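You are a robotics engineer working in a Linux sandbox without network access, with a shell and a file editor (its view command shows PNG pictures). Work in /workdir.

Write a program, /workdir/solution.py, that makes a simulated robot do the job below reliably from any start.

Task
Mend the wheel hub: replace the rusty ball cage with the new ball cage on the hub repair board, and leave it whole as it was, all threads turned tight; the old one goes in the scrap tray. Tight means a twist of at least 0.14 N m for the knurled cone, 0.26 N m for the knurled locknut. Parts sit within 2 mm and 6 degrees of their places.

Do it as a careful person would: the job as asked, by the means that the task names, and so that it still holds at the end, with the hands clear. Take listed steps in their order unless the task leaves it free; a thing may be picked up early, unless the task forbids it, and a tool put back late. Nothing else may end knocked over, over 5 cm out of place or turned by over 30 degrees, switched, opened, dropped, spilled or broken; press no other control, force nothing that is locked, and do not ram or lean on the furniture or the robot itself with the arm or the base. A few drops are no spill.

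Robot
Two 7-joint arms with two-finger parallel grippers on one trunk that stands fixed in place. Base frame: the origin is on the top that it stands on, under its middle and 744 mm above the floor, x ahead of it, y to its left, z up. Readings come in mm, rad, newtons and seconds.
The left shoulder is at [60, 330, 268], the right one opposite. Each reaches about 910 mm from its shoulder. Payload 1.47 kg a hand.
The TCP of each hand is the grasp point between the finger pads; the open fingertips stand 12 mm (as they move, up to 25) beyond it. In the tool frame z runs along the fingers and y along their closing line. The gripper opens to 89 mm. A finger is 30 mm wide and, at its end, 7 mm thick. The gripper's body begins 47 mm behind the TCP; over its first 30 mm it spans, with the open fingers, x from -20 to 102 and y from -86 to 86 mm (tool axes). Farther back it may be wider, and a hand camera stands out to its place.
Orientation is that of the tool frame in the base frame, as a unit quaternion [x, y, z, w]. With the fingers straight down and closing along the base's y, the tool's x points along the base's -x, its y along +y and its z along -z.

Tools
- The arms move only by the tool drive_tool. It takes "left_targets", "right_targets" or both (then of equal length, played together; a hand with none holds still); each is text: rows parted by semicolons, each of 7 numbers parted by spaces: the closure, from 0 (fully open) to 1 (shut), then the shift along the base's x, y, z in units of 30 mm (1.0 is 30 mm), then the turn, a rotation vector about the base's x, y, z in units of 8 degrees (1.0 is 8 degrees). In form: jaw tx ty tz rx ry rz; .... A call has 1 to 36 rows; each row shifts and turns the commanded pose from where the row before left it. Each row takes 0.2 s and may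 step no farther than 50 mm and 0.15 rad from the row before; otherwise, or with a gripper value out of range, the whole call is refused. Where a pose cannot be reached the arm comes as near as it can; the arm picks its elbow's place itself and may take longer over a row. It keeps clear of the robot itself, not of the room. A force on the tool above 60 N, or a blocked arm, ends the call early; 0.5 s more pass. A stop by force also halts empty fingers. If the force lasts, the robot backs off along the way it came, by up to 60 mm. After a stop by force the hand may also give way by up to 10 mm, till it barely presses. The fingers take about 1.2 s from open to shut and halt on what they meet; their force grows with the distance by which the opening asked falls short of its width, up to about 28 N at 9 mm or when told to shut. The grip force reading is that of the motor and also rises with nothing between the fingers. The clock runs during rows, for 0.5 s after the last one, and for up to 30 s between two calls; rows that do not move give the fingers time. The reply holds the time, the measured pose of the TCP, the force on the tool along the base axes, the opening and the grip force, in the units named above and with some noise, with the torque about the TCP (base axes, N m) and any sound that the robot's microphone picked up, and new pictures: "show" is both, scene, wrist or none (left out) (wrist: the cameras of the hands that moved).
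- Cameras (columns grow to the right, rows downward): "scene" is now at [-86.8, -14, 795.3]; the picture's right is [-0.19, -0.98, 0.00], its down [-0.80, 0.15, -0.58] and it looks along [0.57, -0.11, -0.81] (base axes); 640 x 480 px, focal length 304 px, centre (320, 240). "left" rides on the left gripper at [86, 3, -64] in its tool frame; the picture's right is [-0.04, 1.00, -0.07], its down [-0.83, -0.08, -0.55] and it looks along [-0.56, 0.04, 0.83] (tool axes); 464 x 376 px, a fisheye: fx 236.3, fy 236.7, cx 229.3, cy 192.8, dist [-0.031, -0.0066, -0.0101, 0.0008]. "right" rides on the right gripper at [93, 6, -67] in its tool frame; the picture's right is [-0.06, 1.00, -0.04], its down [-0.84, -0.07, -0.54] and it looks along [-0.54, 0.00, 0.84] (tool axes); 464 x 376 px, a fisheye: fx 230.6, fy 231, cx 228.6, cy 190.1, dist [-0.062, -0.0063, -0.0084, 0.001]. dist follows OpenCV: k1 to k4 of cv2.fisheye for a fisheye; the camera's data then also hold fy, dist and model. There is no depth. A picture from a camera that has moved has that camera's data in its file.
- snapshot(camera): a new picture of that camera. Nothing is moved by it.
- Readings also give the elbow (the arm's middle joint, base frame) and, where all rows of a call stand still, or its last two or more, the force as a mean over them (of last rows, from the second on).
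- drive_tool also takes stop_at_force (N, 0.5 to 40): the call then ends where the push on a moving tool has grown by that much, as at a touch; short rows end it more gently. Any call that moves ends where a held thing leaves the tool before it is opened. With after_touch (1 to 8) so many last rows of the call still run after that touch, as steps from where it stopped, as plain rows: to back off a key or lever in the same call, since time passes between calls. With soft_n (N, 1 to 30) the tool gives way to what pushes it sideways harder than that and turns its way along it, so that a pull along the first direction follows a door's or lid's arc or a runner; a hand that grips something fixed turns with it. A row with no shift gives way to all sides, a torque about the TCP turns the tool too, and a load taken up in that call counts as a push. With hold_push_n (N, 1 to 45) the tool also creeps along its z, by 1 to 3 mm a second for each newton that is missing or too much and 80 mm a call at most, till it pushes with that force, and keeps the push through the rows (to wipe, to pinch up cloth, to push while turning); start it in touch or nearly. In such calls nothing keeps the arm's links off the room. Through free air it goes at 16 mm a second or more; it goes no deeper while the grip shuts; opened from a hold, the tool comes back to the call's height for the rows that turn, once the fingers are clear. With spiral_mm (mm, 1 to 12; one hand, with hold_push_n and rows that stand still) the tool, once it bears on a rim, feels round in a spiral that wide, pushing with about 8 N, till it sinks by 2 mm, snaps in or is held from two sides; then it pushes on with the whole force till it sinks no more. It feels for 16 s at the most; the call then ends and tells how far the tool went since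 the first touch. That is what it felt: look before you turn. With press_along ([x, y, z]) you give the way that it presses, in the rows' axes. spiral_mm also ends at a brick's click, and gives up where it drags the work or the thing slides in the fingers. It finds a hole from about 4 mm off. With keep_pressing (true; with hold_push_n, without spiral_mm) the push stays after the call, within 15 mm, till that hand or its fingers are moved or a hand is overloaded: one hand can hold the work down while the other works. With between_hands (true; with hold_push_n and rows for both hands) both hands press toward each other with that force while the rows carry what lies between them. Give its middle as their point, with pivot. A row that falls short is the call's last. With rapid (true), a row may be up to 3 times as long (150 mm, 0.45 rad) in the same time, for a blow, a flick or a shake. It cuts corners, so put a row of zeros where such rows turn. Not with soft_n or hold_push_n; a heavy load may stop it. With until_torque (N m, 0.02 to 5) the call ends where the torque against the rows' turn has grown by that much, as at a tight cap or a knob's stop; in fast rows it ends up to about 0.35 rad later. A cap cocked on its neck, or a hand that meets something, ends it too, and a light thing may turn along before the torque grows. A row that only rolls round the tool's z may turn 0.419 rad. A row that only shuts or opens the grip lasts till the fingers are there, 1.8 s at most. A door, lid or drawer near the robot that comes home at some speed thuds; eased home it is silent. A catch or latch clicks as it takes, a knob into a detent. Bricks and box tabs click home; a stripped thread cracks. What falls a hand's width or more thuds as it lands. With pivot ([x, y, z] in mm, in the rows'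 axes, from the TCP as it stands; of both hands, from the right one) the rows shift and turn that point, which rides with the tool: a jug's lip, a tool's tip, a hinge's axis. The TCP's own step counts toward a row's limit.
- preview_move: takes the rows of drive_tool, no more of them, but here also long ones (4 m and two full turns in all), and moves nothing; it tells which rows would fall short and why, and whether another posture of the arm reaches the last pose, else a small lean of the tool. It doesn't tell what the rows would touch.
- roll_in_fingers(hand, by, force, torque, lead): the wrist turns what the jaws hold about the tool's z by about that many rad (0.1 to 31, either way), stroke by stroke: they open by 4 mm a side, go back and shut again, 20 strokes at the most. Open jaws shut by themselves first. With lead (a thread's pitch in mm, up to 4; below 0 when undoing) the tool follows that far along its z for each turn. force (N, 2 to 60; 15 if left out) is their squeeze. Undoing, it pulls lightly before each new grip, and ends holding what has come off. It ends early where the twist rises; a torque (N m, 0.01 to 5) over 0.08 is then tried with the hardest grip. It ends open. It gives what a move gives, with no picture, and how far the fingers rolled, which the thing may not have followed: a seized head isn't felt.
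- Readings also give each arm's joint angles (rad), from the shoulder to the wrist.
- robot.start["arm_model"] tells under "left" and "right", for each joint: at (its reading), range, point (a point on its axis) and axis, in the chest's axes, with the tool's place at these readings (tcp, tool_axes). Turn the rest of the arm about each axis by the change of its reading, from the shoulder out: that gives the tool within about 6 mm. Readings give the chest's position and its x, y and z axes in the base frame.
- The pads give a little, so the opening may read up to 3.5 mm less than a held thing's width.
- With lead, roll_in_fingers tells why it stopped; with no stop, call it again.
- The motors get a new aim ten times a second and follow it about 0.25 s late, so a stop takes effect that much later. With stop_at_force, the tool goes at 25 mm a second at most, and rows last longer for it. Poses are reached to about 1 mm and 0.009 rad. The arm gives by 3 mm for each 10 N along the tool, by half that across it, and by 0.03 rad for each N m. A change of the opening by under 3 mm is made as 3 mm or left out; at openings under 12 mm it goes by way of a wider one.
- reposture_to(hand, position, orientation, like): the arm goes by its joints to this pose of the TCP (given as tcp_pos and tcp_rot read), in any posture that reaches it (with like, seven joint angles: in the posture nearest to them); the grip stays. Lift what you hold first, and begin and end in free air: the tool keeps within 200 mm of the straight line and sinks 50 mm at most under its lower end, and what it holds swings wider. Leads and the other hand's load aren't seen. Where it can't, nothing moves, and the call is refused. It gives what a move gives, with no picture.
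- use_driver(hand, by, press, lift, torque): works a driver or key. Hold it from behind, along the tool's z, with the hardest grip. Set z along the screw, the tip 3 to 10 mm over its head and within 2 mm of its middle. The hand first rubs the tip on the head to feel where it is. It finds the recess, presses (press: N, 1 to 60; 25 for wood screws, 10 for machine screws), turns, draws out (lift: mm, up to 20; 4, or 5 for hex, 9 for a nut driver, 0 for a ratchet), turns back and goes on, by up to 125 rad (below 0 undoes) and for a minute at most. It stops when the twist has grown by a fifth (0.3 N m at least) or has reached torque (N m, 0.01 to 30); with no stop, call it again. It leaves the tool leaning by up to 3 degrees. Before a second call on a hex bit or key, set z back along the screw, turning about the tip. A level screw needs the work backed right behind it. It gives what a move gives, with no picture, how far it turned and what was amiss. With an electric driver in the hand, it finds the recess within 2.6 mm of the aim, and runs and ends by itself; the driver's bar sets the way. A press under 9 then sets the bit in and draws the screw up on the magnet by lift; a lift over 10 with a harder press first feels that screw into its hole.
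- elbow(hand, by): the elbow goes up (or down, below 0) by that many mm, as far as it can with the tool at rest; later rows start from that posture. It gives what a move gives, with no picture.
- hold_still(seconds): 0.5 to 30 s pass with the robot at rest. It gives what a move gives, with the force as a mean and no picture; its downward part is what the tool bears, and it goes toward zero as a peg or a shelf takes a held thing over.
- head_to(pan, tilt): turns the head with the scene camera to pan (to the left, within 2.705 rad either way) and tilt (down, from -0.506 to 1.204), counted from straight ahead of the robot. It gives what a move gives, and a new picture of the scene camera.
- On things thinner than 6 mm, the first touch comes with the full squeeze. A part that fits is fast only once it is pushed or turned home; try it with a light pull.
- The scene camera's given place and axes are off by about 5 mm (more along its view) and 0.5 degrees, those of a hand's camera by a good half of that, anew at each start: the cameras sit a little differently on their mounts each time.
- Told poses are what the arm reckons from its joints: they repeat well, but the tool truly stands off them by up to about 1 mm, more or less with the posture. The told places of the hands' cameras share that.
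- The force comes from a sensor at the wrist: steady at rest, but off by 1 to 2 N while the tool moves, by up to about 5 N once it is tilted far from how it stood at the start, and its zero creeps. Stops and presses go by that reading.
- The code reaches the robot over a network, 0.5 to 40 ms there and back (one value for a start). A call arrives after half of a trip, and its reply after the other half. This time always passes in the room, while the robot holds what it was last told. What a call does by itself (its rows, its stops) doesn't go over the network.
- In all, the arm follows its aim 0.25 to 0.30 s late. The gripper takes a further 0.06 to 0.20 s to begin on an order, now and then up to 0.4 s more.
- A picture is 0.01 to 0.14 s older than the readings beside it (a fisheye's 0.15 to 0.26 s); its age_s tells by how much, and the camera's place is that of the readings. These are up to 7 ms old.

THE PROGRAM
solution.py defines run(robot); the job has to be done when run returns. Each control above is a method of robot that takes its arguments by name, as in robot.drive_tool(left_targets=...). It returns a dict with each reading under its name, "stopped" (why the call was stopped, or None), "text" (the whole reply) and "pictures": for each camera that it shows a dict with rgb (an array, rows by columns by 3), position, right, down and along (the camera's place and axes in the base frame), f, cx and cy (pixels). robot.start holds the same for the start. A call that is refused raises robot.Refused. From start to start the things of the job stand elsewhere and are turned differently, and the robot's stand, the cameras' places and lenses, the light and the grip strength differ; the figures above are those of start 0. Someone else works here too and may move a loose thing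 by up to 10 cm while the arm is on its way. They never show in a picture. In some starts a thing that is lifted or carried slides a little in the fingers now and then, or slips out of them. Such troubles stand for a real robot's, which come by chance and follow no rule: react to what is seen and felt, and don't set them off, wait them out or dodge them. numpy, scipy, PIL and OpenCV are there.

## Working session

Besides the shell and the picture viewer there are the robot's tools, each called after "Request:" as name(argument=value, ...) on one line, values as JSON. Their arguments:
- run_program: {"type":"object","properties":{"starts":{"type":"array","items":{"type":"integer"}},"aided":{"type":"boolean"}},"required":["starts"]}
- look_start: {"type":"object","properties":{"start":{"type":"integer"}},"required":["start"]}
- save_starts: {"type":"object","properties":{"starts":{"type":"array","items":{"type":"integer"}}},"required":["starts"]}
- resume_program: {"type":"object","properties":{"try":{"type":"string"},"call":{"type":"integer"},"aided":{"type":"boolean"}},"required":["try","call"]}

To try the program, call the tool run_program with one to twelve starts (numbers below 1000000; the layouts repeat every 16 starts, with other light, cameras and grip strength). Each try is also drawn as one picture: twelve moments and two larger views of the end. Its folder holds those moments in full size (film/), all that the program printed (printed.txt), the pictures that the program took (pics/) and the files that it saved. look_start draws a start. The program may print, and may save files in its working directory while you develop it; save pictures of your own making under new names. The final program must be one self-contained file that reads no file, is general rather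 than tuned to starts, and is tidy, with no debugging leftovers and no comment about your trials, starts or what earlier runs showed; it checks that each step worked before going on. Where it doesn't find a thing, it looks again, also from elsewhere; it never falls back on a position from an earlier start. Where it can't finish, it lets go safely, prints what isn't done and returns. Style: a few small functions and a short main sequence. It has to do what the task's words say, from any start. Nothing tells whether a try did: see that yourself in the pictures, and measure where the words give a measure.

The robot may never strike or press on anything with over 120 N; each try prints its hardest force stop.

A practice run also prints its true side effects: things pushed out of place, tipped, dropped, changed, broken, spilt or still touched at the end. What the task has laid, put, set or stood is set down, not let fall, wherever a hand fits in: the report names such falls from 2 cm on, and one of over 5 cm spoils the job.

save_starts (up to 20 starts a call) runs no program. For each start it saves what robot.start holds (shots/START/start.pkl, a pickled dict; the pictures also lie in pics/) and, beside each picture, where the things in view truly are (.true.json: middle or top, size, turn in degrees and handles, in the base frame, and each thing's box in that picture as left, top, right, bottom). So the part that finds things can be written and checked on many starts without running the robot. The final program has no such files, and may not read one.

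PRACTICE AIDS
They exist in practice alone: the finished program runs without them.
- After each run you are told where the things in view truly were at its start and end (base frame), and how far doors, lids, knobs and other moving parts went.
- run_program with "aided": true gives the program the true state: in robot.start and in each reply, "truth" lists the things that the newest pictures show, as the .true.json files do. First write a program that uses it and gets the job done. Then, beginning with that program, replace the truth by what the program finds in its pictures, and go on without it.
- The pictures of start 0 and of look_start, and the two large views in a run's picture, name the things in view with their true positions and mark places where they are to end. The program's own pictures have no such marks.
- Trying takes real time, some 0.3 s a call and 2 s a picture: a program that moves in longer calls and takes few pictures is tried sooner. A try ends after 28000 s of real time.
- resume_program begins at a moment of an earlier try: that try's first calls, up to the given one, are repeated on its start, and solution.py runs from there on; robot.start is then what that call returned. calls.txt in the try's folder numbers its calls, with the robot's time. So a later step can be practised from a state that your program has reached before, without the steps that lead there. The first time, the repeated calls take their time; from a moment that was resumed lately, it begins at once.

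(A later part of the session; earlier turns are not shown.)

Request:
run_program(starts=[1,2,3,4,5,6,7,8,10,12,13,15], aided=true)

```text
start 1: the program ran to its end; ended at 70 s after 73 calls; force stops 0; side effects: none; picture: runs/004_start1/film.png
truly, at the start (base frame, mm): ball cage middle [508.0, -258.0, 22.0], turned 173.0 degrees; hub shell middle [320.0, -238.0, 86.0], turned -13.0 degrees; ball cage middle [320.0, -238.0, 119.0], turned -13.0 degrees; knurled cone middle [320.0, -238.0, 124.0], turned -13.0 degrees; knurled locknut middle [320.0, -238.0, 142.0], turned -13.0 degrees; overhaul scrap top [495.0, -128.0, 12.0], turned -177.0 degrees; wheel hub leaflet middle [319.0, 87.0, 126.0], turned 4.0 degrees; scrap tray middle [495.0, -128.0, 22.0], turned -177.0 degrees; axle stand middle [320.0, -238.0, 80.0], turned -13.0 degrees; hub repair board middle [369.0, -217.0, 20.0], turned 1.0 degrees
truly, at the end (base frame, mm): ball cage middle [508.0, -258.0, 22.0], turned 173.0 degrees; hub shell middle [320.0, -238.0, 86.0], turned -13.0 degrees; knurled cone middle [320.0, -238.0, 124.0], turned -13.0 degrees; knurled locknut middle [320.0, -238.0, 142.0], turned -13.0 degrees; overhaul scrap top [495.0, -128.0, 12.0], turned -177.0 degrees; axle stand middle [320.0, -238.0, 80.0], turned -13.0 degrees; hub repair board middle [369.0, -217.0, 20.0], turned 1.0 degrees; scrap tray middle [495.0, -128.0, 22.0], turned -177.0 degrees; wheel hub leaflet middle [319.0, 87.0, 126.0], turned 4.0 degrees
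0, 0, 0] [0.15, 0, 0] 1 err [ 0.2 -0.5 -0.2] [-0.03 -0.   -0.34]
step [0, 0, 0] [0.15, 0, 0] 1 err [ 0.1 -0.4 -0.2] [-0.18 -0.   -0.34]
step [0, 0, 0] [0.15, 0, 0] 1 err [ 0.1 -0.4 -0.2] [-0.33 -0.   -0.34]
step [0, 0, 0] [-0.9, 0, 0] 1 err [-0.1 -0.3 -0.3] [-0.   -0.34 -0.23]
step [0.25, 0, 6] (0, 0, 0) 1 err [-0.35 -0.2  -0.4 ] [-0.   -0.46 -0.34]
step [0.25, 0, -6] (0, 0, 0) 1 err [-0.3  0.1 -0.1] [-0.   -0.34 -0.23]
step [0.25, 0, 6] (0, 0, 0) 1 err [ 0.05 -0.7   0.  ] [-0.   -0.34 -0.23]
step [0.25, 0, -6] (0, 0, 0) 1 err [-0.2 -0.7 -0.4] [-0.   -0.34 -0.23]
step [0.25, 0, 6] (0, 0, 0) 1 err [-0.35 -0.6   0.3 ] [-0.   -0.46 -0.23]
step [0.25, 0, -6] (0, 0, 0) 1 err [-0.5 -0.6  0.1] [-0.   -0.34 -0.23]
step [0, 0.25, -6] (0, 0, 0) 3 err [-0.3  -0.85 -0.3 ] [-0.   -0.34 -0.34]
step [0, 0.25, -6] (0, 0, 0) 3 err [ 0.  -0.5 -0.2] [-0.   -0.34 -0.23]
step [0, 0.25, -6] (0, 0, 0) 3 err [-0.3  -0.85 -0.  ] [-0.   -0.34 -0.23]
step [0, 0.25, -6] (0, 0, 0) 3 err [-0.4 -0.1 -0. ] [-0.   -0.34 -0.23]
step [0, 0.25, -6] (0, 0, 0) 3 err [ 0.   -0.45  0.1 ] [-0.   -0.23 -0.23]
step [0, 0.25, -6] (0, 0, 0) 3 err [-0.1 -0.4 -0. ] [-0.   -0.23 -0.23]
step [0, 0, -0.3] (0, 0, 0) 1 err [-0.3 -0.3  0.2] [-0.   -0.34 -0.34]
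step [0, 0, -0.3] (0, 0, 0) 1 err [-0.2 -0.3  0.6] [-0.   -0.34 -0.34]
step [0, 0, -0.3] (0, 0, 0) 1 err [-0.2 -0.2 -0.4] [-0.   -0.34 -0.34]
step [0, 0, -0.3] (0, 0, 0) 1 err [-0.2 -0.2  0. ] [-0.   -0.34 -0.34]
step [0, 0, -0.3] (0, 0, 0) 1 err [-0.2 -0.2  0.3] [-0.   -0.34 -0.34]
step [0, 0, -0.3] (0, 0, 0) 1 err [-0.2 -0.2  0.6] [-0.   -0.34 -0.34]
step [5, 5, 5] [2, 2, 2] 1 err [-0.4 -0.3 -0.3] [-0.05 -0.17  0.06]
step [-5.2, -5.2, -5.2] [-2, -2, -2] 1 err [-0.1 -0.8 -0.1] [ 0.11 -0.34  0.  ]
step [5, 5, 5] [2, 2, 2] 1 err [ 0.2 -0.5 -0.1] [-0.17 -0.05 -0.28]
step [-5.2, -5.2, -5.2] [-2, -2, -2] 1 err [-0.5 -0.2  0.1] [ 0.11 -0.23 -0.34]
step [5, 5, 5] [2, 2, 2] 1 err [-0.7 -0.1 -0.4] [-0.28 -0.05 -0.28]
step [-5.2, -5.2, -5.2] [-2, -2, -2] 1 err [-0.4 -0.4 -0.4] [-0.23 -0.23  0.23]
step [5, 5, 5] [2, 2, 2] 1 err [ 0.1 -0.5  0.5] [ 0.18 -0.17 -0.05]
step [-5.2, -5.2, -5.2] [-2, -2, -2] 1 err [ 0.  -0.3  0.1] [ 0.11 -0.23  0.  ]
step [0, 0, 0] (0, 0, 0) 5 err [-0.1 -0.5  0.1] [ 0.11 -0.23  0.  ]
  65.6 r go [ 420. -230.  300.] at [ 419.9 -229.4  298.8] [179.9   0.    0.2] F [-0.1 -0.4 -0.6] T [0.04 0.   0.  ] gap 88.8 0.0 
  69.6 l go [420. -60. 420.] at [418.7 -50.  421.9] [-86.5 -48.9  -1.2] F [-0.4 -0.3 -0.1] T [ 0.02 -0.05  0.05] gap 88.8 0.2

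start 2: the program ran to its end; ended at 21 s after 17 calls; force stops 0; side effects: none; picture: runs/004_start2/film.png
truly, at the start (base frame, mm): ball cage middle [539.0, -265.0, 26.0], turned -11.0 degrees; hub shell middle [350.0, -249.0, 90.0], turned 15.0 degrees; ball cage middle [350.0, -249.0, 122.0], turned 15.0 degrees; axle spacer middle [350.0, -249.0, 138.0], turned 15.0 degrees; knurled cone middle [350.0, -249.0, 127.0], turned -162.0 degrees; knurled locknut middle [350.0, -249.0, 145.0], turned 15.0 degrees; overhaul scrap top [562.0, -347.0, 16.0], turned 166.0 degrees; wheel hub leaflet middle [287.0, 103.0, 127.0], turned -15.0 degrees; scrap tray middle [562.0, -347.0, 25.0], turned 166.0 degrees; axle stand middle [350.0, -249.0, 83.0], turned 15.0 degrees; hub repair board middle [395.0, -218.0, 24.0], turned 0.0 degrees
truly, at the end (base frame, mm): ball cage middle [539.0, -265.0, 26.0], turned -11.0 degrees; hub shell middle [350.0, -249.0, 90.0], turned 15.0 degrees; knurled cone middle [350.0, -249.0, 127.0], turned -162.0 degrees; knurled locknut middle [350.0, -249.0, 145.0], turned 15.0 degrees; overhaul scrap top [562.0, -347.0, 16.0], turned 166.0 degrees; scrap tray middle [562.0, -347.0, 25.0], turned 166.0 degrees; hub repair board middle [395.0, -218.0, 24.0], turned 0.0 degrees; axle stand middle [350.0, -249.0, 83.0], turned 15.0 degrees; folded blue t-shirt middle [782.0, -55.0, 30.0]; folded blue t-shirt middle [784.0, -49.0, 50.0]; folded blue t-shirt middle [789.0, -50.0, 10.0]; wheel hub leaflet middle [287.0, 103.0, 127.0], turned -15.0 degrees
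   1.0 l go [317.9 -41.2 430. ] at [317.8 -40.6 429.6] [0.  0.1 0.1] F [ 0.   0.1 -0.2] T [-0.01  0.01  0.01] gap 88.8 0.1 
   3.5 l go [380. 200. 450.] at [379.5 198.9 450. ] [0. 0. 0.] F [0.1 0.2 0. ] T [-0.03  0.03 -0.01] gap 88.8 0.1 
   6.6 r go [ 345. -148.  280.] at [ 345.  -147.6  280.9] [90.2 15.   0. ] F [-0.9 -0.6  0.3] T [ 0.1  -0.15  0.02] gap 88.8 0.1 
   7.7 r go [ 445. -148.  280.] at [ 444.8 -147.8  279.3] [90.  15.2  0.1] F [-0.4 -0.3  0.9] T [ 0.1  -0.07  0.03] gap 88.8 0.1 
   9.1 r go [ 350. -249.  199.] at [ 350.1 -249.5  198.9] [89.8 -0.1 -0.2] F [ 0.1 -0.2  0.1] T [0.03 0.03 0.01] gap 88.8 0.1 
[-0.5  -0.74  0.68  2.62  0.48  1.18  1.42]
  12.1 r go [ 350. -249.  199.] at [ 350.4 -249.6  198.8] [179.8   0.1   0.1] F [-0.2 -0.5  0.2] T [ 0.07 -0.03  0.  ] gap 88.8 0.0 
[-0.15 -0.61  0.39  2.63  0.24  1.09  0.06]
  15.1 r go [ 350. -249.  199.] at [ 350.7 -248.7  198.7] [-89.8  -0.3  -0. ] F [ 0.  -0.1 -0.2] T [0.02 0.   0.  ] gap 88.8 0.1 
[ 0.17 -0.56  0.1   2.64  0.05  1.07 -1.35]
  18.0 r go [ 350. -249.  244.] at [ 349.  -248.2  244.7] [-179.9   -0.     0.1] F [-0.2 -0.3  0.1] T [ 0.04 -0.02 -0.01] gap 88.8 0.0 
  19.6 r go [ 539. -265.  226.] at [ 540.3 -266.   226.5] [-179.8   -0.2   -0.1] F [-0.1  0.   0.4] T [ 0.01 -0.03  0.01] gap 88.8 0.1 
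  20.9 r go [ 539. -265.   86.] at [ 538.6 -264.4   86. ] [179.5   0.2  -0. ] F [-0.2 -0.4  0.3] T [ 0.06 -0.04  0.01] gap 88.8 0.0

start 3: the program ran to its end; ended at 22 s after 17 calls; force stops 0; side effects: none; picture: runs/004_start3/film.png
truly, at the start (base frame, mm): hub shell middle [331.0, -211.0, 95.0], turned 15.0 degrees; ball cage middle [558.0, -239.0, 25.0], turned 0.0 degrees; axle spacer middle [331.0, -211.0, 146.0], turned 15.0 degrees; knurled cone middle [331.0, -211.0, 135.0], turned 110.0 degrees; knurled locknut middle [331.0, -211.0, 154.0], turned 15.0 degrees; rusty ball cage middle [331.0, -211.0, 129.0], turned 15.0 degrees; overhaul scrap top [533.0, -123.0, 15.0], turned -159.0 degrees; wheel hub leaflet middle [354.0, 101.0, 137.0], turned 7.0 degrees; scrap tray middle [533.0, -123.0, 25.0], turned -159.0 degrees; hub repair board middle [416.0, -193.0, 23.0], turned 0.0 degrees; axle stand middle [331.0, -211.0, 87.0], turned 15.0 degrees
truly, at the end (base frame, mm): hub shell middle [331.0, -211.0, 95.0], turned 15.0 degrees; ball cage middle [558.0, -239.0, 25.0], turned 0.0 degrees; knurled cone middle [331.0, -211.0, 135.0], turned 110.0 degrees; knurled locknut middle [331.0, -211.0, 154.0], turned 15.0 degrees; rusty ball cage middle [331.0, -211.0, 129.0], turned 15.0 degrees; overhaul scrap top [533.0, -123.0, 15.0], turned -159.0 degrees; scrap tray middle [533.0, -123.0, 25.0], turned -159.0 degrees; hub repair board middle [416.0, -193.0, 23.0], turned 0.0 degrees; axle stand middle [331.0, -211.0, 87.0], turned 15.0 degrees; folded blue t-shirt middle [838.0, -37.0, 29.0]; folded blue t-shirt middle [840.0, -32.0, 49.0]; folded blue t-shirt middle [845.0, -32.0, 9.0]; wheel hub leaflet middle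 [354.0, 101.0, 137.0], turned 7.0 degrees
   0.9 l go [462.7  16.1 430. ] at [462.5  16.  429.1] [0. 0. 0.] F [-0.2  0.  -0.2] T [-0.01 -0.03 -0.01] gap 88.8 0.1 
   3.2 l go [380. 200. 450.] at [381.1 199.5 450.4] [0.  0.1 0. ] F [0.2 0.1 0.2] T [-0.02  0.02  0.01] gap 88.8 0.0 
   6.2 r go [ 366. -123.  280.] at [ 366.5 -123.2  280. ] [90.2 14.9 -0.1] F [ 0.2 -0.3  0. ] T [ 0.06  0.02 -0.01] gap 88.8 0.0 
   7.3 r go [ 466. -123.  280.] at [ 466.2 -123.9  280.2] [89.9 15.1  0.1] F [0.3 0.2 0.1] T [-0.03  0.03 -0.02] gap 88.8 0.1 
   8.9 r go [ 331. -211.  208.] at [ 330.8 -210.4  207.4] [90.  -0.2 -0.1] F [-0.1  0.2  0. ] T [-0.02 -0.02  0.  ] gap 88.8 0.1 
[-0.34 -0.76  0.65  2.61  0.47  1.21  1.56]
  11.8 r go [ 331. -211.  208.] at [ 331.  -211.6  208.4] [179.9  -0.   -0.2] F [0.1 0.  0.2] T [0.   0.01 0.  ] gap 88.8 0.0 
[ 0.01 -0.64  0.36  2.63  0.24  1.13  0.2 ]
  14.8 r go [ 331. -211.  208.] at [ 331.4 -210.6  208.5] [-89.8   0.3   0.2] F [ 0.2 -0.1 -0.1] T [0.02 0.03 0.  ] gap 88.8 0.1 
[ 0.36 -0.6   0.04  2.63  0.03  1.1  -1.19]
  17.7 r go [ 331. -211.  253.] at [ 330.8 -210.5  252.8] [179.9   0.    0.3] F [ 0.1  0.1 -0.1] T [-0.01  0.02  0.  ] gap 88.8 0.0 
  20.2 r go [ 558. -239.  225.] at [ 557.3 -238.6  226. ] [-179.9    0.1   -0.2] F [-0.2 -0.2  0. ] T [ 0.03 -0.02  0.  ] gap 88.8 0.0 
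  21.6 r go [ 558. -239.   85.] at [ 558.8 -238.4   85.7] [-180.    -0.1   -0.2] F [ 0.3 -0.1  0.5] T [0.01 0.03 0.  ] gap 88.8 0.0

start 4: the program ran to its end; ended at 23 s after 17 calls; force stops 0; side effects: none; picture: runs/004_start4/film.png
truly, at the start (base frame, mm): hub shell middle [350.0, -197.0, 95.0], turned -7.0 degrees; ball cage middle [567.0, -211.0, 25.0], turned 4.0 degrees; axle spacer middle [350.0, -197.0, 147.0], turned -7.0 degrees; knurled cone middle [350.0, -197.0, 136.0], turned 116.0 degrees; knurled locknut middle [350.0, -197.0, 157.0], turned 80.0 degrees; rusty ball cage middle [350.0, -197.0, 130.0], turned -7.0 degrees; overhaul scrap top [496.0, -309.0, 15.0], turned 82.0 degrees; wheel hub leaflet middle [355.0, 154.0, 123.0], turned 3.0 degrees; axle stand middle [350.0, -197.0, 87.0], turned -7.0 degrees; hub repair board middle [419.0, -177.0, 23.0], turned 5.0 degrees; scrap tray middle [496.0, -309.0, 24.0], turned 82.0 degrees
truly, at the end (base frame, mm): hub shell middle [350.0, -197.0, 95.0], turned -7.0 degrees; ball cage middle [567.0, -211.0, 25.0], turned 4.0 degrees; knurled cone middle [350.0, -197.0, 136.0], turned 116.0 degrees; knurled locknut middle [350.0, -197.0, 157.0], turned 80.0 degrees; overhaul scrap top [496.0, -309.0, 15.0], turned 82.0 degrees; scrap tray middle [496.0, -309.0, 24.0], turned 82.0 degrees; hub repair board middle [419.0, -177.0, 23.0], turned 5.0 degrees; axle stand middle [350.0, -197.0, 87.0], turned -7.0 degrees; folded blue t-shirt middle [804.0, 21.0, 28.0]; folded blue t-shirt middle [804.0, 27.0, 48.0]; folded blue t-shirt middle [809.0, 28.0, 8.0]; wheel hub leaflet middle [355.0, 154.0, 123.0], turned 3.0 degrees
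   0.8 l go [391.  -11.5 430. ] at [391.3 -11.2 429.4] [-0.1  0.   0. ] F [ 0.   0.1 -0.1] T [-0.02  0.    0.  ] gap 88.9 0.1 
   3.1 l go [380. 200. 450.] at [379.8 199.1 450.8] [-0.1  0.   0. ] F [ 0.  -0.1 -0.3] T [0.03 0.   0.  ] gap 88.9 0.1 
   6.8 r go [ 369. -107.  280.] at [ 368.3 -107.3  279.6] [90.2 15.1  0. ] F [ 0.1 -0.1 -0.5] T [-0.01  0.    0.  ] gap 88.9 0.3 
   8.8 r go [ 469. -107.  280.] at [ 469.1 -106.   279.8] [89.7 14.8  0.1] F [ 0.1 -0.1 -0.2] T [0.   0.01 0.  ] gap 88.9 0.0 
  11.0 r go [ 350. -197.  209.] at [ 350.1 -196.6  209.1] [90.2 -0.2 -0.3] F [ 0.  -0.2  0. ] T [ 0.03 -0.01  0.  ] gap 88.9 0.0 
[-0.37 -0.67  0.7   2.55  0.45  1.17  1.6 ]
  13.9 r go [ 350. -197.  209.] at [ 350.2 -196.6  209. ] [179.8   0.3  -0. ] F [-0.3  0.   0. ] T [ 0.   -0.05  0.01] gap 88.9 0.1 
[-0.02 -0.55  0.41  2.57  0.23  1.1   0.23]
  16.9 r go [ 350. -197.  209.] at [ 350.  -196.5  209.2] [-89.8  -0.3   0.3] F [-0.3  0.3 -0.1] T [-0.04 -0.04  0.01] gap 88.9 0.0 
[ 0.29 -0.51  0.13  2.57  0.06  1.07 -1.2 ]
  19.9 r go [ 350. -197.  254.] at [ 350.1 -196.8  254. ] [180.    0.2  -0.1] F [-0.5  0.1 -0.2] T [-0.02 -0.09  0.  ] gap 88.9 0.1 
  21.8 r go [ 567. -211.  225.] at [ 567.7 -211.   224.3] [-179.9    0.    -0.1] F [-0.3 -0.5 -0.6] T [ 0.08 -0.04  0.  ] gap 88.9 0.0 
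  23.3 r go [ 567. -211.   85.] at [ 566.3 -211.4   85.3] [-179.9   -0.1   -0.1] F [-0.3  0.2 -0.3] T [-0.02 -0.05  0.01] gap 88.9 0.1

start 5: the program ran to its end; ended at 21 s after 17 calls; force stops 0; side effects: none; picture: runs/004_start5/film.png
truly, at the start (base frame, mm): ball cage middle [520.0, -218.0, 22.0], turned 6.0 degrees; hub shell middle [335.0, -230.0, 91.0], turned 4.0 degrees; knurled cone middle [335.0, -230.0, 131.0], turned 4.0 degrees; knurled locknut middle [335.0, -230.0, 150.0], turned -151.0 degrees; overhaul scrap top [451.0, -136.0, 13.0], turned -142.0 degrees; wheel hub leaflet middle [361.0, 131.0, 137.0], turned -2.0 degrees; axle stand middle [335.0, -230.0, 84.0], turned 4.0 degrees; scrap tray middle [451.0, -136.0, 22.0], turned -142.0 degrees; hub repair board middle [385.0, -195.0, 20.0], turned 8.0 degrees
truly, at the end (base frame, mm): ball cage middle [520.0, -218.0, 22.0], turned 6.0 degrees; hub shell middle [335.0, -230.0, 91.0], turned 4.0 degrees; knurled cone middle [335.0, -230.0, 131.0], turned 4.0 degrees; knurled locknut middle [335.0, -230.0, 150.0], turned -151.0 degrees; overhaul scrap top [451.0, -136.0, 13.0], turned -142.0 degrees; scrap tray middle [451.0, -136.0, 22.0], turned -142.0 degrees; hub repair board middle [385.0, -195.0, 20.0], turned 8.0 degrees; axle stand middle [335.0, -230.0, 84.0], turned 4.0 degrees; folded blue t-shirt middle [788.0, 0.0, 48.0]; folded blue t-shirt middle [792.0, -4.0, 28.0]; folded blue t-shirt middle [791.0, 4.0, 8.0]; wheel hub leaflet middle [361.0, 131.0, 137.0], turned -2.0 degrees
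   1.0 l go [316.1 -51.6 430. ] at [315.6 -51.6 429.5] [0.  0.1 0. ] F [-0.2 -0.4 -0.3] T [ 0.04 -0.04  0.01] gap 88.8 0.1 
   3.5 l go [380. 200. 450.] at [380.6 199.1 450.3] [0. 0. 0.] F [-0.2 -0.3 -0.2] T [ 0.04 -0.02  0.  ] gap 88.8 0.0 
   6.4 r go [ 335. -125.  280.] at [ 333.9 -124.3  280.5] [90.  15.   0.1] F [-0.1  0.   0.1] T [ 0.01 -0.02  0.  ] gap 88.8 0.0 
   7.6 r go [ 435. -125.  280.] at [ 436.  -124.3  280.1] [90.  14.8  0.3] F [-0.3  0.3  0. ] T [-0.01 -0.05  0.02] gap 88.8 0.1 
   9.0 r go [ 335. -230.  204.] at [ 333.8 -230.6  203.5] [89.8  0.1 -0.7] F [-0.3  0.2  0.1] T [-0.02 -0.04 -0.01] gap 88.8 0.1 
[-0.3  -0.74  0.58  2.65  0.41  1.17  1.56]
  12.0 r go [ 335. -230.  204.] at [ 335.2 -229.4  203.5] [-180.     0.1    0.2] F [-0.1  0.1  0.3] T [-0.02 -0.04  0.  ] gap 88.8 0.0 
[ 0.04 -0.63  0.28  2.65  0.18  1.11  0.19]
  15.0 r go [ 335. -230.  204.] at [ 335.  -230.6  203.3] [-89.8  -0.    0.2] F [-0.2  0.   0.1] T [ 0.   -0.03  0.  ] gap 88.8 0.1 
[ 0.39 -0.61 -0.04  2.66 -0.02  1.09 -1.21]
  17.9 r go [ 335. -230.  249.] at [ 335.4 -229.4  249.9] [179.8   0.1  -0. ] F [0.  0.  0.1] T [0. 0. 0.] gap 88.8 0.1 
  19.7 r go [ 520. -218.  222.] at [ 519.9 -218.   220.7] [-180.     0.     0.1] F [0.1 0.2 0.4] T [-0.02  0.    0.02] gap 88.8 0.0 
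  21.0 r go [ 520. -218.   82.] at [ 519.9 -218.2   81.9] [-179.9   -0.2   -0.3] F [ 0.  -0.5 -0.1] T [ 0.06  0.   -0.01] gap 88.8 0.1

start 6: the program ran to its end; ended at 23 s after 17 calls; force stops 0; side effects: none; picture: runs/004_start6/film.png
truly, at the start (base frame, mm): hub shell middle [324.0, -206.0, 86.0], turned 16.0 degrees; ball cage middle [525.0, -240.0, 19.0], turned -4.0 degrees; knurled cone middle [324.0, -206.0, 125.0], turned 16.0 degrees; knurled locknut middle [324.0, -206.0, 145.0], turned 164.0 degrees; rusty ball cage middle [324.0, -206.0, 120.0], turned 16.0 degrees; overhaul scrap top [508.0, -118.0, 10.0], turned -180.0 degrees; wheel hub leaflet middle [403.0, 144.0, 117.0], turned 1.0 degrees; scrap tray middle [508.0, -118.0, 21.0], turned -180.0 degrees; axle stand middle [324.0, -206.0, 79.0], turned 16.0 degrees; hub repair board middle [389.0, -200.0, 17.0], turned 1.0 degrees
truly, at the end (base frame, mm): hub shell middle [324.0, -206.0, 86.0], turned 16.0 degrees; ball cage middle [525.0, -240.0, 19.0], turned -4.0 degrees; knurled cone middle [324.0, -206.0, 125.0], turned 16.0 degrees; knurled locknut middle [324.0, -206.0, 145.0], turned 164.0 degrees; rusty ball cage middle [324.0, -206.0, 120.0], turned 16.0 degrees; overhaul scrap top [508.0, -118.0, 10.0], turned -180.0 degrees; scrap tray middle [508.0, -118.0, 21.0], turned -180.0 degrees; hub repair board middle [389.0, -200.0, 17.0], turned 1.0 degrees; axle stand middle [324.0, -206.0, 79.0], turned 16.0 degrees; folded blue t-shirt middle [778.0, -71.0, 24.0]; folded blue t-shirt middle [781.0, -66.0, 45.0]; folded blue t-shirt middle [785.0, -67.0, 4.0]; wheel hub leaflet middle [403.0, 144.0, 117.0], turned 1.0 degrees
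   1.2 l go [386.1 -63.4 430. ] at [385.6 -63.2 429.8] [-0.1  0.   0. ] F [ 0.3 -0.3  0. ] T [ 0.04  0.04 -0.01] gap 88.7 0.1 
   3.7 l go [380. 200. 450.] at [381.2 199.5 449.8] [0. 0. 0.] F [-0.3  0.1  0. ] T [-0.02 -0.04  0.  ] gap 88.7 0.0 
   6.8 r go [ 339. -130.  280.] at [ 338.6 -129.8  280.5] [90.2 15.   0. ] F [0.1 0.  0.2] T [0. 0. 0.] gap 88.7 0.1 
   8.0 r go [ 439. -130.  280.] at [ 439.3 -130.9  280.3] [89.9 14.9 -0. ] F [ 0.2 -0.2 -0.2] T [0.01 0.04 0.01] gap 88.7 0.1 
   9.5 r go [ 324. -206.  198.] at [ 324.3 -205.7  197.4] [90.2 -0.2 -0.1] F [ 0.4 -0.1  0.3] T [0.01 0.05 0.  ] gap 88.7 0.0 
[-0.29 -0.76  0.65  2.65  0.47  1.18  1.59]
  12.4 r go [ 324. -206.  198.] at [ 324.  -206.1  198.5] [179.9   0.2  -0.1] F [ 0.3 -0.3 -0.1] T [0.05 0.06 0.  ] gap 88.7 0.0 
[ 0.05 -0.65  0.35  2.66  0.24  1.1   0.23]
  15.4 r go [ 324. -206.  198.] at [ 323.8 -205.8  198.2] [-89.8   0.2   0. ] F [ 0.2  0.1 -0.1] T [-0.03  0.04 -0.01] gap 88.7 0.0 
[ 0.4  -0.6   0.03  2.67  0.03  1.07 -1.16]
  18.3 r go [ 324. -206.  243.] at [ 324.1 -205.7  243.1] [179.7   0.1   0.1] F [ 0.1 -0.2  0.2] T [0.03 0.02 0.  ] gap 88.7 0.0 
  20.6 r go [ 525. -240.  219.] at [ 525.  -240.   219.5] [-179.5   -0.3   -0. ] F [ 0.2  0.1 -0.1] T [-0.03  0.02  0.  ] gap 88.7 0.1 
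  22.7 r go [ 525. -240.   79.] at [ 525.5 -240.7   79.2] [179.8  -0.1   0. ] F [ 0.  -0.1 -0.1] T [0.01 0.   0.  ] gap 88.7 0.1

start 7: the program ran to its end; ended at 23 s after 17 calls; force stops 0; side effects: none; picture: runs/004_start7/film.png
truly, at the start (base frame, mm): ball cage middle [564.0, -197.0, 20.0], turned 5.0 degrees; hub shell middle [351.0, -202.0, 94.0], turned -7.0 degrees; ball cage middle [351.0, -202.0, 130.0], turned -7.0 degrees; axle spacer middle [351.0, -202.0, 147.0], turned -7.0 degrees; knurled cone middle [351.0, -202.0, 136.0], turned -7.0 degrees; knurled locknut middle [351.0, -202.0, 157.0], turned 75.0 degrees; overhaul scrap top [550.0, -111.0, 10.0], turned 34.0 degrees; wheel hub leaflet middle [389.0, 134.0, 119.0], turned 19.0 degrees; scrap tray middle [550.0, -111.0, 21.0], turned 34.0 degrees; hub repair board middle [425.0, -165.0, 18.0], turned 5.0 degrees; axle stand middle [351.0, -202.0, 86.0], turned -7.0 degrees
truly, at the end (base frame, mm): ball cage middle [564.0, -197.0, 20.0], turned 5.0 degrees; hub shell middle [351.0, -202.0, 94.0], turned -7.0 degrees; ball cage middle [351.0, -202.0, 130.0], turned -7.0 degrees; axle spacer middle [351.0, -202.0, 147.0], turned -7.0 degrees; knurled cone middle [351.0, -202.0, 136.0], turned -7.0 degrees; knurled locknut middle [351.0, -202.0, 157.0], turned 75.0 degrees; overhaul scrap top [550.0, -111.0, 10.0], turned 34.0 degrees; scrap tray middle [550.0, -111.0, 21.0], turned 34.0 degrees; hub repair board middle [425.0, -165.0, 18.0], turned 5.0 degrees; axle stand middle [351.0, -202.0, 86.0], turned -7.0 degrees; folded blue t-shirt middle [833.0, 31.0, 24.0]; folded blue t-shirt middle [833.0, 37.0, 45.0]; wheel hub leaflet middle [389.0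, 134.0, 119.0], turned 19.0 degrees; folded blue t-shirt middle [838.0, 38.0, 4.0]
   1.1 l go [461.9  27.6 430. ] at [461.9  27.2 429.2] [ 0.1 -0.   0.1] F [-0.1  0.   0.1] T [ 0.   -0.02  0.  ] gap 88.9 0.1 
   3.5 l go [380. 200. 450.] at [380.6 199.6 450.8] [ 0.1 -0.   0.1] F [ 0.   0.2 -0.1] T [-0.02  0.    0.  ] gap 88.9 0.1 
   6.4 r go [375. -95. 280.] at [375.3 -94.9 279.5] [89.8 14.8  0.1] F [-0.1  0.  -0.4] T [-0.01 -0.02  0.01] gap 88.9 0.1 
   7.8 r go [475. -95. 280.] at [474.8 -95.3 280.9] [90.3 15.3 -0.1] F [-0.2  0.2 -0.1] T [-0.03 -0.03  0.01] gap 88.9 0.2 
   9.2 r go [ 351. -202.  211.] at [ 350.3 -202.6  210.2] [90.  -0.2  0. ] F [-0.5 -0.2 -0.5] T [ 0.01 -0.06  0.  ] gap 88.9 0.1 
[-0.42 -0.7   0.73  2.55  0.48  1.2   1.56]
  12.1 r go [ 351. -202.  211.] at [ 351.4 -201.5  211.3] [179.8  -0.1   0. ] F [-0.1  0.  -0.2] T [ 0.   -0.01  0.  ] gap 88.9 0.0 
[-0.09 -0.56  0.45  2.56  0.26  1.12  0.19]
  15.1 r go [ 351. -202.  211.] at [ 351.7 -200.7  211.7] [-89.9  -0.    0.2] F [ 0.   0.2 -0.2] T [-0.03 -0.01  0.  ] gap 88.9 0.0 
[ 0.25 -0.52  0.15  2.56  0.08  1.09 -1.23]
  18.1 r go [ 351. -202.  256.] at [ 350.8 -201.8  256.6] [179.9   0.3  -0.2] F [-0.2  0.1  0. ] T [-0.02 -0.03  0.  ] gap 88.9 0.1 
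  20.4 r go [ 564. -197.  220.] at [ 562.7 -197.3  220.2] [180.   -0.3   0.3] F [ 0.   0.1 -0.3] T [-0.01  0.    0.  ] gap 88.9 0.1 
  22.6 r go [ 564. -197.   80.] at [ 565.1 -197.2   79.8] [180.    0.1  -0.1] F [-0.2  0.1 -0.1] T [-0.02 -0.03  0.  ] gap 88.9 0.0

start 8: the program ran to its end; ended at 21 s after 17 calls; force stops 0; side effects: none; picture: runs/004_start8/film.png
truly, at the start (base frame, mm): ball cage middle [507.0, -309.0, 22.0], turned -5.0 degrees; hub shell middle [323.0, -254.0, 97.0], turned 1.0 degrees; ball cage middle [323.0, -254.0, 134.0], turned 1.0 degrees; knurled cone middle [323.0, -254.0, 140.0], turned 1.0 degrees; knurled locknut middle [323.0, -254.0, 160.0], turned 1.0 degrees; overhaul scrap top [513.0, -226.0, 13.0], turned -178.0 degrees; wheel hub leaflet middle [408.0, 77.0, 129.0], turned -5.0 degrees; axle stand middle [323.0, -254.0, 90.0], turned 1.0 degrees; hub repair board middle [373.0, -253.0, 20.0], turned -5.0 degrees; scrap tray middle [513.0, -226.0, 24.0], turned -178.0 degrees
truly, at the end (base frame, mm): ball cage middle [507.0, -309.0, 22.0], turned -5.0 degrees; hub shell middle [323.0, -254.0, 97.0], turned 1.0 degrees; knurled cone middle [323.0, -254.0, 140.0], turned 1.0 degrees; knurled locknut middle [323.0, -254.0, 160.0], turned 1.0 degrees; overhaul scrap top [513.0, -226.0, 13.0], turned -178.0 degrees; scrap tray middle [513.0, -226.0, 24.0], turned -178.0 degrees; hub repair board middle [373.0, -253.0, 20.0], turned -5.0 degrees; axle stand middle [323.0, -254.0, 90.0], turned 1.0 degrees; folded blue t-shirt middle [770.0, -122.0, 47.0]; folded blue t-shirt middle [771.0, -127.0, 27.0]; folded blue t-shirt middle [774.0, -119.0, 7.0]; wheel hub leaflet middle [408.0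, 77.0, 129.0], turned -5.0 degrees
   1.3 l go [319.  -28.1 430. ] at [319.1 -28.  430.1] [0. 0. 0.] F [ 0.   0.1 -0.1] T [-0.02  0.01  0.  ] gap 88.9 0.0 
   3.0 l go [380. 200. 450.] at [379.3 200.3 449.2] [-0.   0.1 -0.1] F [-0.3  0.  -0.2] T [ 0.   -0.04  0.  ] gap 88.9 0.0 
   5.9 r go [ 323. -183.  280.] at [ 322.2 -183.4  280.4] [89.7 15.2 -0.1] F [ 0.1  0.1 -0.3] T [-0.03  0.01 -0.01] gap 88.9 0.1 
   7.2 r go [ 423. -183.  280.] at [ 423.9 -183.3  280. ] [90.2 14.7  0.1] F [0.4 0.3 0.1] T [-0.04  0.03 -0.01] gap 88.9 0.1 
   8.7 r go [ 323. -254.  215.] at [ 322.2 -254.1  214.5] [90.  -0.1  0.1] F [-0.1  0.  -0.5] T [-0.01 -0.01  0.  ] gap 88.9 0.0 
[-0.29 -0.79  0.48  2.66  0.36  1.23  1.51]
  11.7 r go [ 323. -254.  215.] at [ 323.4 -254.6  214.9] [-180.     0.     0.1] F [ 0.1 -0.1 -0.3] T [0.01 0.   0.  ] gap 88.9 0.2 
[ 0.09 -0.7   0.17  2.67  0.12  1.17  0.17]
  14.7 r go [ 323. -254.  215.] at [ 324.  -253.1  215.1] [-89.8  -0.1  -0.4] F [-0.1  0.1 -0.5] T [-0.01 -0.01  0.  ] gap 88.9 0.0 
[ 0.45 -0.69 -0.15  2.67 -0.1   1.17 -1.2 ]
  17.6 r go [ 323. -254.  260.] at [ 322.5 -254.3  259.5] [179.9   0.2  -0.1] F [ 0.1  0.  -0.4] T [-0.01  0.01  0.  ] gap 88.9 0.0 
  19.2 r go [ 507. -309.  222.] at [ 507.9 -309.6  221.3] [-179.9    0.    -0.1] F [ 0.2 -0.1 -0.4] T [0.   0.02 0.  ] gap 88.9 0.0 
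  20.6 r go [ 507. -309.   82.] at [ 506.  -309.    82.2] [180.   -0.1   0.3] F [-0.1 -0.1 -0.3] T [-0.01 -0.02  0.  ] gap 88.9 0.1

start 10: the program ran to its end; ended at 21 s after 17 calls; force stops 0; side effects: none; picture: runs/004_start10/film.png
truly, at the start (base frame, mm): ball cage middle [565.0, -239.0, 15.0], turned -9.0 degrees; hub shell middle [332.0, -214.0, 80.0], turned -4.0 degrees; knurled cone middle [332.0, -214.0, 117.0], turned -4.0 degrees; knurled locknut middle [332.0, -214.0, 136.0], turned 146.0 degrees; overhaul scrap top [555.0, -306.0, 6.0], turned -8.0 degrees; wheel hub leaflet middle [311.0, 60.0, 114.0], turned -3.0 degrees; axle stand middle [332.0, -214.0, 73.0], turned -4.0 degrees; hub repair board middle [427.0, -195.0, 13.0], turned 0.0 degrees
truly, at the end (base frame, mm): ball cage middle [565.0, -239.0, 15.0], turned -9.0 degrees; hub shell middle [332.0, -214.0, 80.0], turned -4.0 degrees; knurled cone middle [332.0, -214.0, 117.0], turned -4.0 degrees; knurled locknut middle [332.0, -214.0, 136.0], turned 146.0 degrees; overhaul scrap top [555.0, -306.0, 6.0], turned -8.0 degrees; scrap tray middle [555.0, -306.0, 15.0], turned -8.0 degrees; hub repair board middle [427.0, -195.0, 13.0], turned 0.0 degrees; axle stand middle [332.0, -214.0, 73.0], turned -4.0 degrees; folded blue t-shirt middle [825.0, 23.0, 20.0]; folded blue t-shirt middle [827.0, 28.0, 40.0]; wheel hub leaflet middle [311.0, 60.0, 114.0], turned -3.0 degrees; folded blue t-shirt middle [832.0, 28.0, 0.0]
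   1.3 l go [384.7 -74.6 430. ] at [384.5 -74.4 429.7] [0. 0. 0.] F [-0.5  0.1  0.1] T [-0.01 -0.08  0.  ] gap 88.8 0.0 
   3.4 l go [380. 200. 450.] at [380.2 200.3 450.7] [ 0.1  0.  -0.1] F [-0.3 -0.3 -0.2] T [ 0.04 -0.05  0.  ] gap 88.8 0.1 
   6.4 r go [ 377. -125.  280.] at [ 376.5 -124.4  280.6] [90.2 15.2  0.1] F [-0.3  0.2 -0.1] T [-0.01 -0.05  0.01] gap 88.8 0.0 
   7.5 r go [ 477. -125.  280.] at [ 477.8 -125.4  280.1] [89.8 14.9  0.1] F [0.3 0.3 0.1] T [-0.04  0.03 -0.01] gap 88.8 0.0 
   9.2 r go [ 332. -214.  189.] at [ 331.1 -214.   188.7] [90.  -0.2 -0.2] F [ 0.  -0.2  0. ] T [0.02 0.   0.  ] gap 88.8 0.0 
[-0.34 -0.74  0.67  2.66  0.48  1.15  1.55]
  12.2 r go [ 332. -214.  189.] at [ 332.7 -214.1  189. ] [180.    0.2  -0.1] F [ 0.  -0.1 -0.2] T [0.02 0.   0.  ] gap 88.8 0.0 
[-0.01 -0.62  0.38  2.67  0.25  1.06  0.19]
  15.2 r go [ 332. -214.  189.] at [ 331.1 -214.1  188.5] [-90.2   0.2   0.1] F [ 0.1 -0.3  0. ] T [0.03 0.   0.  ] gap 88.8 0.0 
[ 0.34 -0.58  0.06  2.68  0.04  1.04 -1.2 ]
  18.1 r go [ 332. -214.  234.] at [ 332.1 -213.9  234.8] [179.8  -0.2   0. ] F [ 0.1  0.  -0.1] T [-0.01  0.01  0.  ] gap 88.8 0.1 
  20.1 r go [ 565. -239.  215.] at [ 565.7 -239.2  214.7] [180.   -0.3   0.1] F [0.  0.  0.1] T [-0.01  0.01 -0.01] gap 88.8 0.0 
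  21.4 r go [ 565. -239.   75.] at [ 564.4 -238.5   74.7] [-179.5    0.2    0.1] F [-0.1  0.5 -0.3] T [-0.05 -0.02  0.02] gap 88.8 0.1

start 12: the program ran to its end; ended at 22 s after 17 calls; force stops 0; side effects: none; picture: runs/004_start12/film.png
truly, at the start (base frame, mm): hub shell middle [290.0, -219.0, 85.0], turned -4.0 degrees; ball cage middle [531.0, -230.0, 20.0], turned 21.0 degrees; knurled cone middle [290.0, -219.0, 123.0], turned 74.0 degrees; knurled locknut middle [290.0, -219.0, 140.0], turned -4.0 degrees; rusty ball cage middle [290.0, -219.0, 117.0], turned -4.0 degrees; overhaul scrap top [437.0, -114.0, 11.0], turned -13.0 degrees; wheel hub leaflet middle [369.0, 74.0, 132.0], turned 3.0 degrees; axle stand middle [290.0, -219.0, 78.0], turned -4.0 degrees; hub repair board middle [385.0, -192.0, 19.0], turned 3.0 degrees; scrap tray middle [437.0, -114.0, 22.0], turned -13.0 degrees
truly, at the end (base frame, mm): hub shell middle [290.0, -219.0, 85.0], turned -4.0 degrees; ball cage middle [531.0, -230.0, 20.0], turned 21.0 degrees; knurled cone middle [290.0, -219.0, 123.0], turned 74.0 degrees; knurled locknut middle [290.0, -219.0, 140.0], turned -4.0 degrees; overhaul scrap top [437.0, -114.0, 11.0], turned -13.0 degrees; scrap tray middle [437.0, -114.0, 22.0], turned -13.0 degrees; hub repair board middle [385.0, -192.0, 19.0], turned 3.0 degrees; axle stand middle [290.0, -219.0, 78.0], turned -4.0 degrees; folded blue t-shirt middle [791.0, -35.0, 24.0]; folded blue t-shirt middle [791.0, -30.0, 45.0]; wheel hub leaflet middle [369.0, 74.0, 132.0], turned 3.0 degrees; folded blue t-shirt middle [796.0, -28.0, 4.0]
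   1.2 l go [317.9 -38.1 430. ] at [317.9 -38.2 429.8] [0. 0. 0.] F [ 0.  -0.3 -0.3] T [ 0.04  0.02 -0.01] gap 88.8 0.1 
   3.7 l go [380. 200. 450.] at [379.8 198.9 450. ] [0. 0. 0.] F [ 0.2  0.1 -0.3] T [0.   0.04 0.  ] gap 88.8 0.1 
   6.8 r go [ 335. -122.  280.] at [ 335.3 -121.7  280. ] [90.  14.9 -0.1] F [0. 0. 0.] T [0.01 0.   0.01] gap 88.8 0.0 
   7.9 r go [ 435. -122.  280.] at [ 434.8 -122.1  280. ] [89.9 14.9 -0. ] F [0.3 0.3 0.1] T [-0.02  0.03 -0.01] gap 88.8 0.0 
   9.6 r go [ 290. -219.  194.] at [ 289.4 -219.7  193.4] [90.2  0.   0. ] F [0.4 0.1 0.2] T [-0.02  0.05  0.01] gap 88.8 0.1 
[-0.19 -0.9   0.56  2.75  0.45  1.24  1.59]
  12.6 r go [ 290. -219.  194.] at [ 290.7 -218.3  194.6] [180.   -0.1   0.1] F [0. 0. 0.] T [0.   0.   0.01] gap 88.8 0.1 
[ 0.19 -0.77  0.24  2.76  0.18  1.15  0.28]
  15.5 r go [ 290. -219.  194.] at [ 290.  -220.   194.1] [-90.    0.1   0.1] F [0.  0.1 0. ] T [-0.01  0.01  0.  ] gap 88.8 0.0 
[ 0.55 -0.77 -0.1   2.77 -0.07  1.13 -1.06]
  18.5 r go [ 290. -219.  239.] at [ 289.9 -218.2  237.9] [179.5   0.3  -0. ] F [0.1 0.  0. ] T [0.01 0.02 0.  ] gap 88.8 0.1 
  20.4 r go [ 531. -230.  220.] at [ 531.  -230.6  220. ] [-179.5   -0.3   -0. ] F [ 0.   0.  -0.1] T [-0.01  0.    0.01] gap 88.8 0.0 
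  21.7 r go [ 531. -230.   80.] at [ 531.3 -230.4   80.1] [179.9   0.1  -0.2] F [ 0.  -0.3  0.1] T [0.06 0.   0.  ] gap 88.8 0.0

start 13: the program ran to its end; ended at 13 s after 17 calls; force stops 0; side effects: none; picture: runs/004_start13/film.png
truly, at the start (base frame, mm): hub shell middle [360.0, -217.0, 91.0], turned -16.0 degrees; ball cage middle [560.0, -250.0, 24.0], turned 19.0 degrees; axle spacer middle [360.0, -217.0, 141.0], turned -16.0 degrees; knurled cone middle [360.0, -217.0, 130.0], turned -16.0 degrees; knurled locknut middle [360.0, -217.0, 148.0], turned -16.0 degrees; rusty ball cage middle [360.0, -217.0, 125.0], turned -16.0 degrees; overhaul scrap top [531.0, -136.0, 14.0], turned -94.0 degrees; wheel hub leaflet middle [391.0, 151.0, 125.0], turned -9.0 degrees; scrap tray middle [531.0, -136.0, 24.0], turned -94.0 degrees; axle stand middle [360.0, -217.0, 84.0], turned -16.0 degrees; hub repair board middle [416.0, -203.0, 23.0], turned 0.0 degrees
truly, at the end (base frame, mm): hub shell middle [360.0, -217.0, 91.0], turned -16.0 degrees; ball cage middle [560.0, -250.0, 24.0], turned 19.0 degrees; knurled cone middle [360.0, -217.0, 130.0], turned -16.0 degrees; knurled locknut middle [360.0, -217.0, 148.0], turned -16.0 degrees; rusty ball cage middle [360.0, -217.0, 125.0], turned -16.0 degrees; overhaul scrap top [531.0, -136.0, 14.0], turned -94.0 degrees; axle stand middle [360.0, -217.0, 84.0], turned -16.0 degrees; hub repair board middle [416.0, -203.0, 23.0], turned 0.0 degrees; scrap tray middle [531.0, -136.0, 24.0], turned -94.0 degrees; wheel hub leaflet middle [391.0, 151.0, 125.0], turned -9.0 degrees
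   1.2 l go [390.1 -32.1 430. ] at [389.8 -32.2 429.5] [ 0.   0.  -0.1] F [ 0.  -0.2  0. ] T [ 0.02 -0.01  0.  ] gap 88.8 0.1 
   3.7 l go [380. 200. 450.] at [380.9 199.1 450.5] [0. 0. 0.] F [ 0.  -0.2  0.1] T [0.02 0.   0.  ] gap 88.8 0.1 
   6.7 r go [ 366. -133.  280.] at [ 366.1 -133.1  278.9] [90.3 14.9  0.1] F [0.2 0.3 0. ] T [-0.02  0.05 -0.01] gap 88.8 0.0 
   7.6 r go [ 466. -133.  280.] at [ 416.2 -133.7  280.4] [89.7 14.8  0.1] F [ 0.2  0.3 -0.1] T [-0.03  0.03 -0.01] gap 88.8 0.0 
   9.0 r go [ 360. -217.  203.] at [ 367.1 -203.3  215.3] [89.8  2.6 -0.2] F [0.1 0.2 0.1] T [-0.02  0.01  0.  ] gap 88.8 0.0 
[ 2.55 -2.02 -0.69  2.32 -1.3   2.56 -3.06]
   9.8 r go [ 360. -217.  203.] at [ 367.3 -202.9  216.6] [90.3  2.6 -0.2] F [0.1 0.1 0. ] T [-0.01  0.01  0.  ] gap 88.8 0.1 
[ 2.56 -2.02 -0.68  2.32 -1.3   2.56 -3.07]
  10.6 r go [ 360. -217.  203.] at [ 366.4 -202.8  216.4] [90.3  2.6 -0.2] F [0.2 0.2 0. ] T [-0.02  0.02  0.  ] gap 88.8 0.0 
[ 2.55 -2.02 -0.68  2.32 -1.3   2.55 -3.06]
  11.3 r go [ 360. -217.  248.] at [ 365.3 -202.8  217.4] [90.8  3.1  0. ] F [0.1 0.2 0. ] T [-0.03  0.01 -0.01] gap 88.8 0.1 
  12.1 r go [ 560. -250.  224.] at [ 365.6 -202.   218.7] [91.3  3.  -0. ] F [0.1 0.2 0. ] T [-0.03  0.01 -0.01] gap 88.8 0.1 
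  12.9 r go [ 560. -250.   84.] at [ 365.6 -202.1  218.7] [91.3  3.1  0. ] F [ 0.1  0.2 -0.1] T [-0.03  0.02 -0.01] gap 88.8 0.0

start 15: the program ran to its end; ended at 22 s after 17 calls; force stops 0; side effects: none; picture: runs/004_start15/film.png
truly, at the start (base frame, mm): hub shell middle [322.0, -221.0, 93.0], turned 9.0 degrees; ball cage middle [545.0, -290.0, 18.0], turned -67.0 degrees; axle spacer middle [322.0, -221.0, 147.0], turned 9.0 degrees; knurled cone middle [322.0, -221.0, 136.0], turned 9.0 degrees; knurled locknut middle [322.0, -221.0, 156.0], turned 9.0 degrees; rusty ball cage middle [322.0, -221.0, 130.0], turned 9.0 degrees; overhaul scrap top [540.0, -188.0, 7.0], turned -8.0 degrees; wheel hub leaflet middle [437.0, 84.0, 133.0], turned 5.0 degrees; scrap tray middle [540.0, -188.0, 17.0], turned -8.0 degrees; axle stand middle [322.0, -221.0, 85.0], turned 9.0 degrees; hub repair board middle [402.0, -230.0, 16.0], turned -5.0 degrees
truly, at the end (base frame, mm): hub shell middle [322.0, -221.0, 93.0], turned 9.0 degrees; ball cage middle [545.0, -290.0, 18.0], turned -67.0 degrees; axle spacer middle [322.0, -221.0, 147.0], turned 9.0 degrees; knurled cone middle [322.0, -221.0, 136.0], turned 9.0 degrees; knurled locknut middle [322.0, -221.0, 156.0], turned 9.0 degrees; rusty ball cage middle [322.0, -221.0, 130.0], turned 9.0 degrees; overhaul scrap top [540.0, -188.0, 7.0], turned -8.0 degrees; scrap tray middle [540.0, -188.0, 17.0], turned -8.0 degrees; hub repair board middle [402.0, -230.0, 16.0], turned -5.0 degrees; axle stand middle [322.0, -221.0, 85.0], turned 9.0 degrees; folded blue t-shirt middle [811.0, -96.0, 21.0]; folded blue t-shirt middle [812.0, -91.0, 41.0]; folded blue t-shirt middle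 [817.0, -90.0, 1.0]; wheel hub leaflet middle [437.0, 84.0, 133.0], turned 5.0 degrees
   1.2 l go [462.2 -27.4 430. ] at [461.9 -27.4 430.1] [0. 0. 0.] F [ 0.2  0.1 -0.4] T [-0.02  0.02  0.01] gap 89.0 0.0 
   3.8 l go [380. 200. 450.] at [380.3 200.1 449.9] [0. 0. 0.] F [0. 0. 0.] T [ 0.   -0.01  0.  ] gap 89.0 0.0 
   6.7 r go [ 352. -160.  280.] at [ 351.2 -160.2  280.9] [89.8 15.1 -0. ] F [-0.1 -0.1  0.1] T [ 0.04 -0.01  0.  ] gap 89.0 0.0 
   8.1 r go [ 452. -160.  280.] at [ 452.8 -160.2  279.5] [89.8 15.  -0. ] F [-0.1  0.1  0.2] T [ 0.   -0.02  0.  ] gap 89.0 0.1 
   9.5 r go [ 322. -221.  211.] at [ 321.9 -221.   211.2] [90.2 -0.4 -0.2] F [-0.4  0.   0. ] T [ 0.   -0.06  0.  ] gap 89.0 0.1 
[-0.27 -0.79  0.57  2.64  0.42  1.22  1.57]
  12.4 r go [ 322. -221.  211.] at [ 321.2 -221.7  211.2] [-179.7    0.2    0. ] F [-0.1 -0.1  0. ] T [ 0.02 -0.02  0.  ] gap 89.0 0.1 
[ 0.07 -0.68  0.28  2.66  0.19  1.15  0.21]
  15.4 r go [ 322. -221.  211.] at [ 322.4 -220.2  211.1] [-90.2   0.2   0.1] F [0.2 0.  0.1] T [0.   0.03 0.  ] gap 89.0 0.1 
[ 0.44 -0.65 -0.04  2.66 -0.02  1.13 -1.15]
  18.4 r go [ 322. -221.  256.] at [ 323.2 -220.9  256.1] [179.7   0.2  -0. ] F [0.1 0.  0. ] T [ 0.01  0.01 -0.01] gap 89.0 0.0 
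  20.2 r go [ 545. -290.  218.] at [ 545.4 -291.2  217.3] [-179.9   -0.5   -0. ] F [ 0.2 -0.4  0.3] T [0.05 0.02 0.  ] gap 89.0 0.0 
  21.6 r go [ 545. -290.   78.] at [ 543.9 -288.8   78. ] [-179.5   -0.2    0.1] F [ 0.4 -0.1  0.4] T [0.01 0.05 0.  ] gap 89.0 0.0
```

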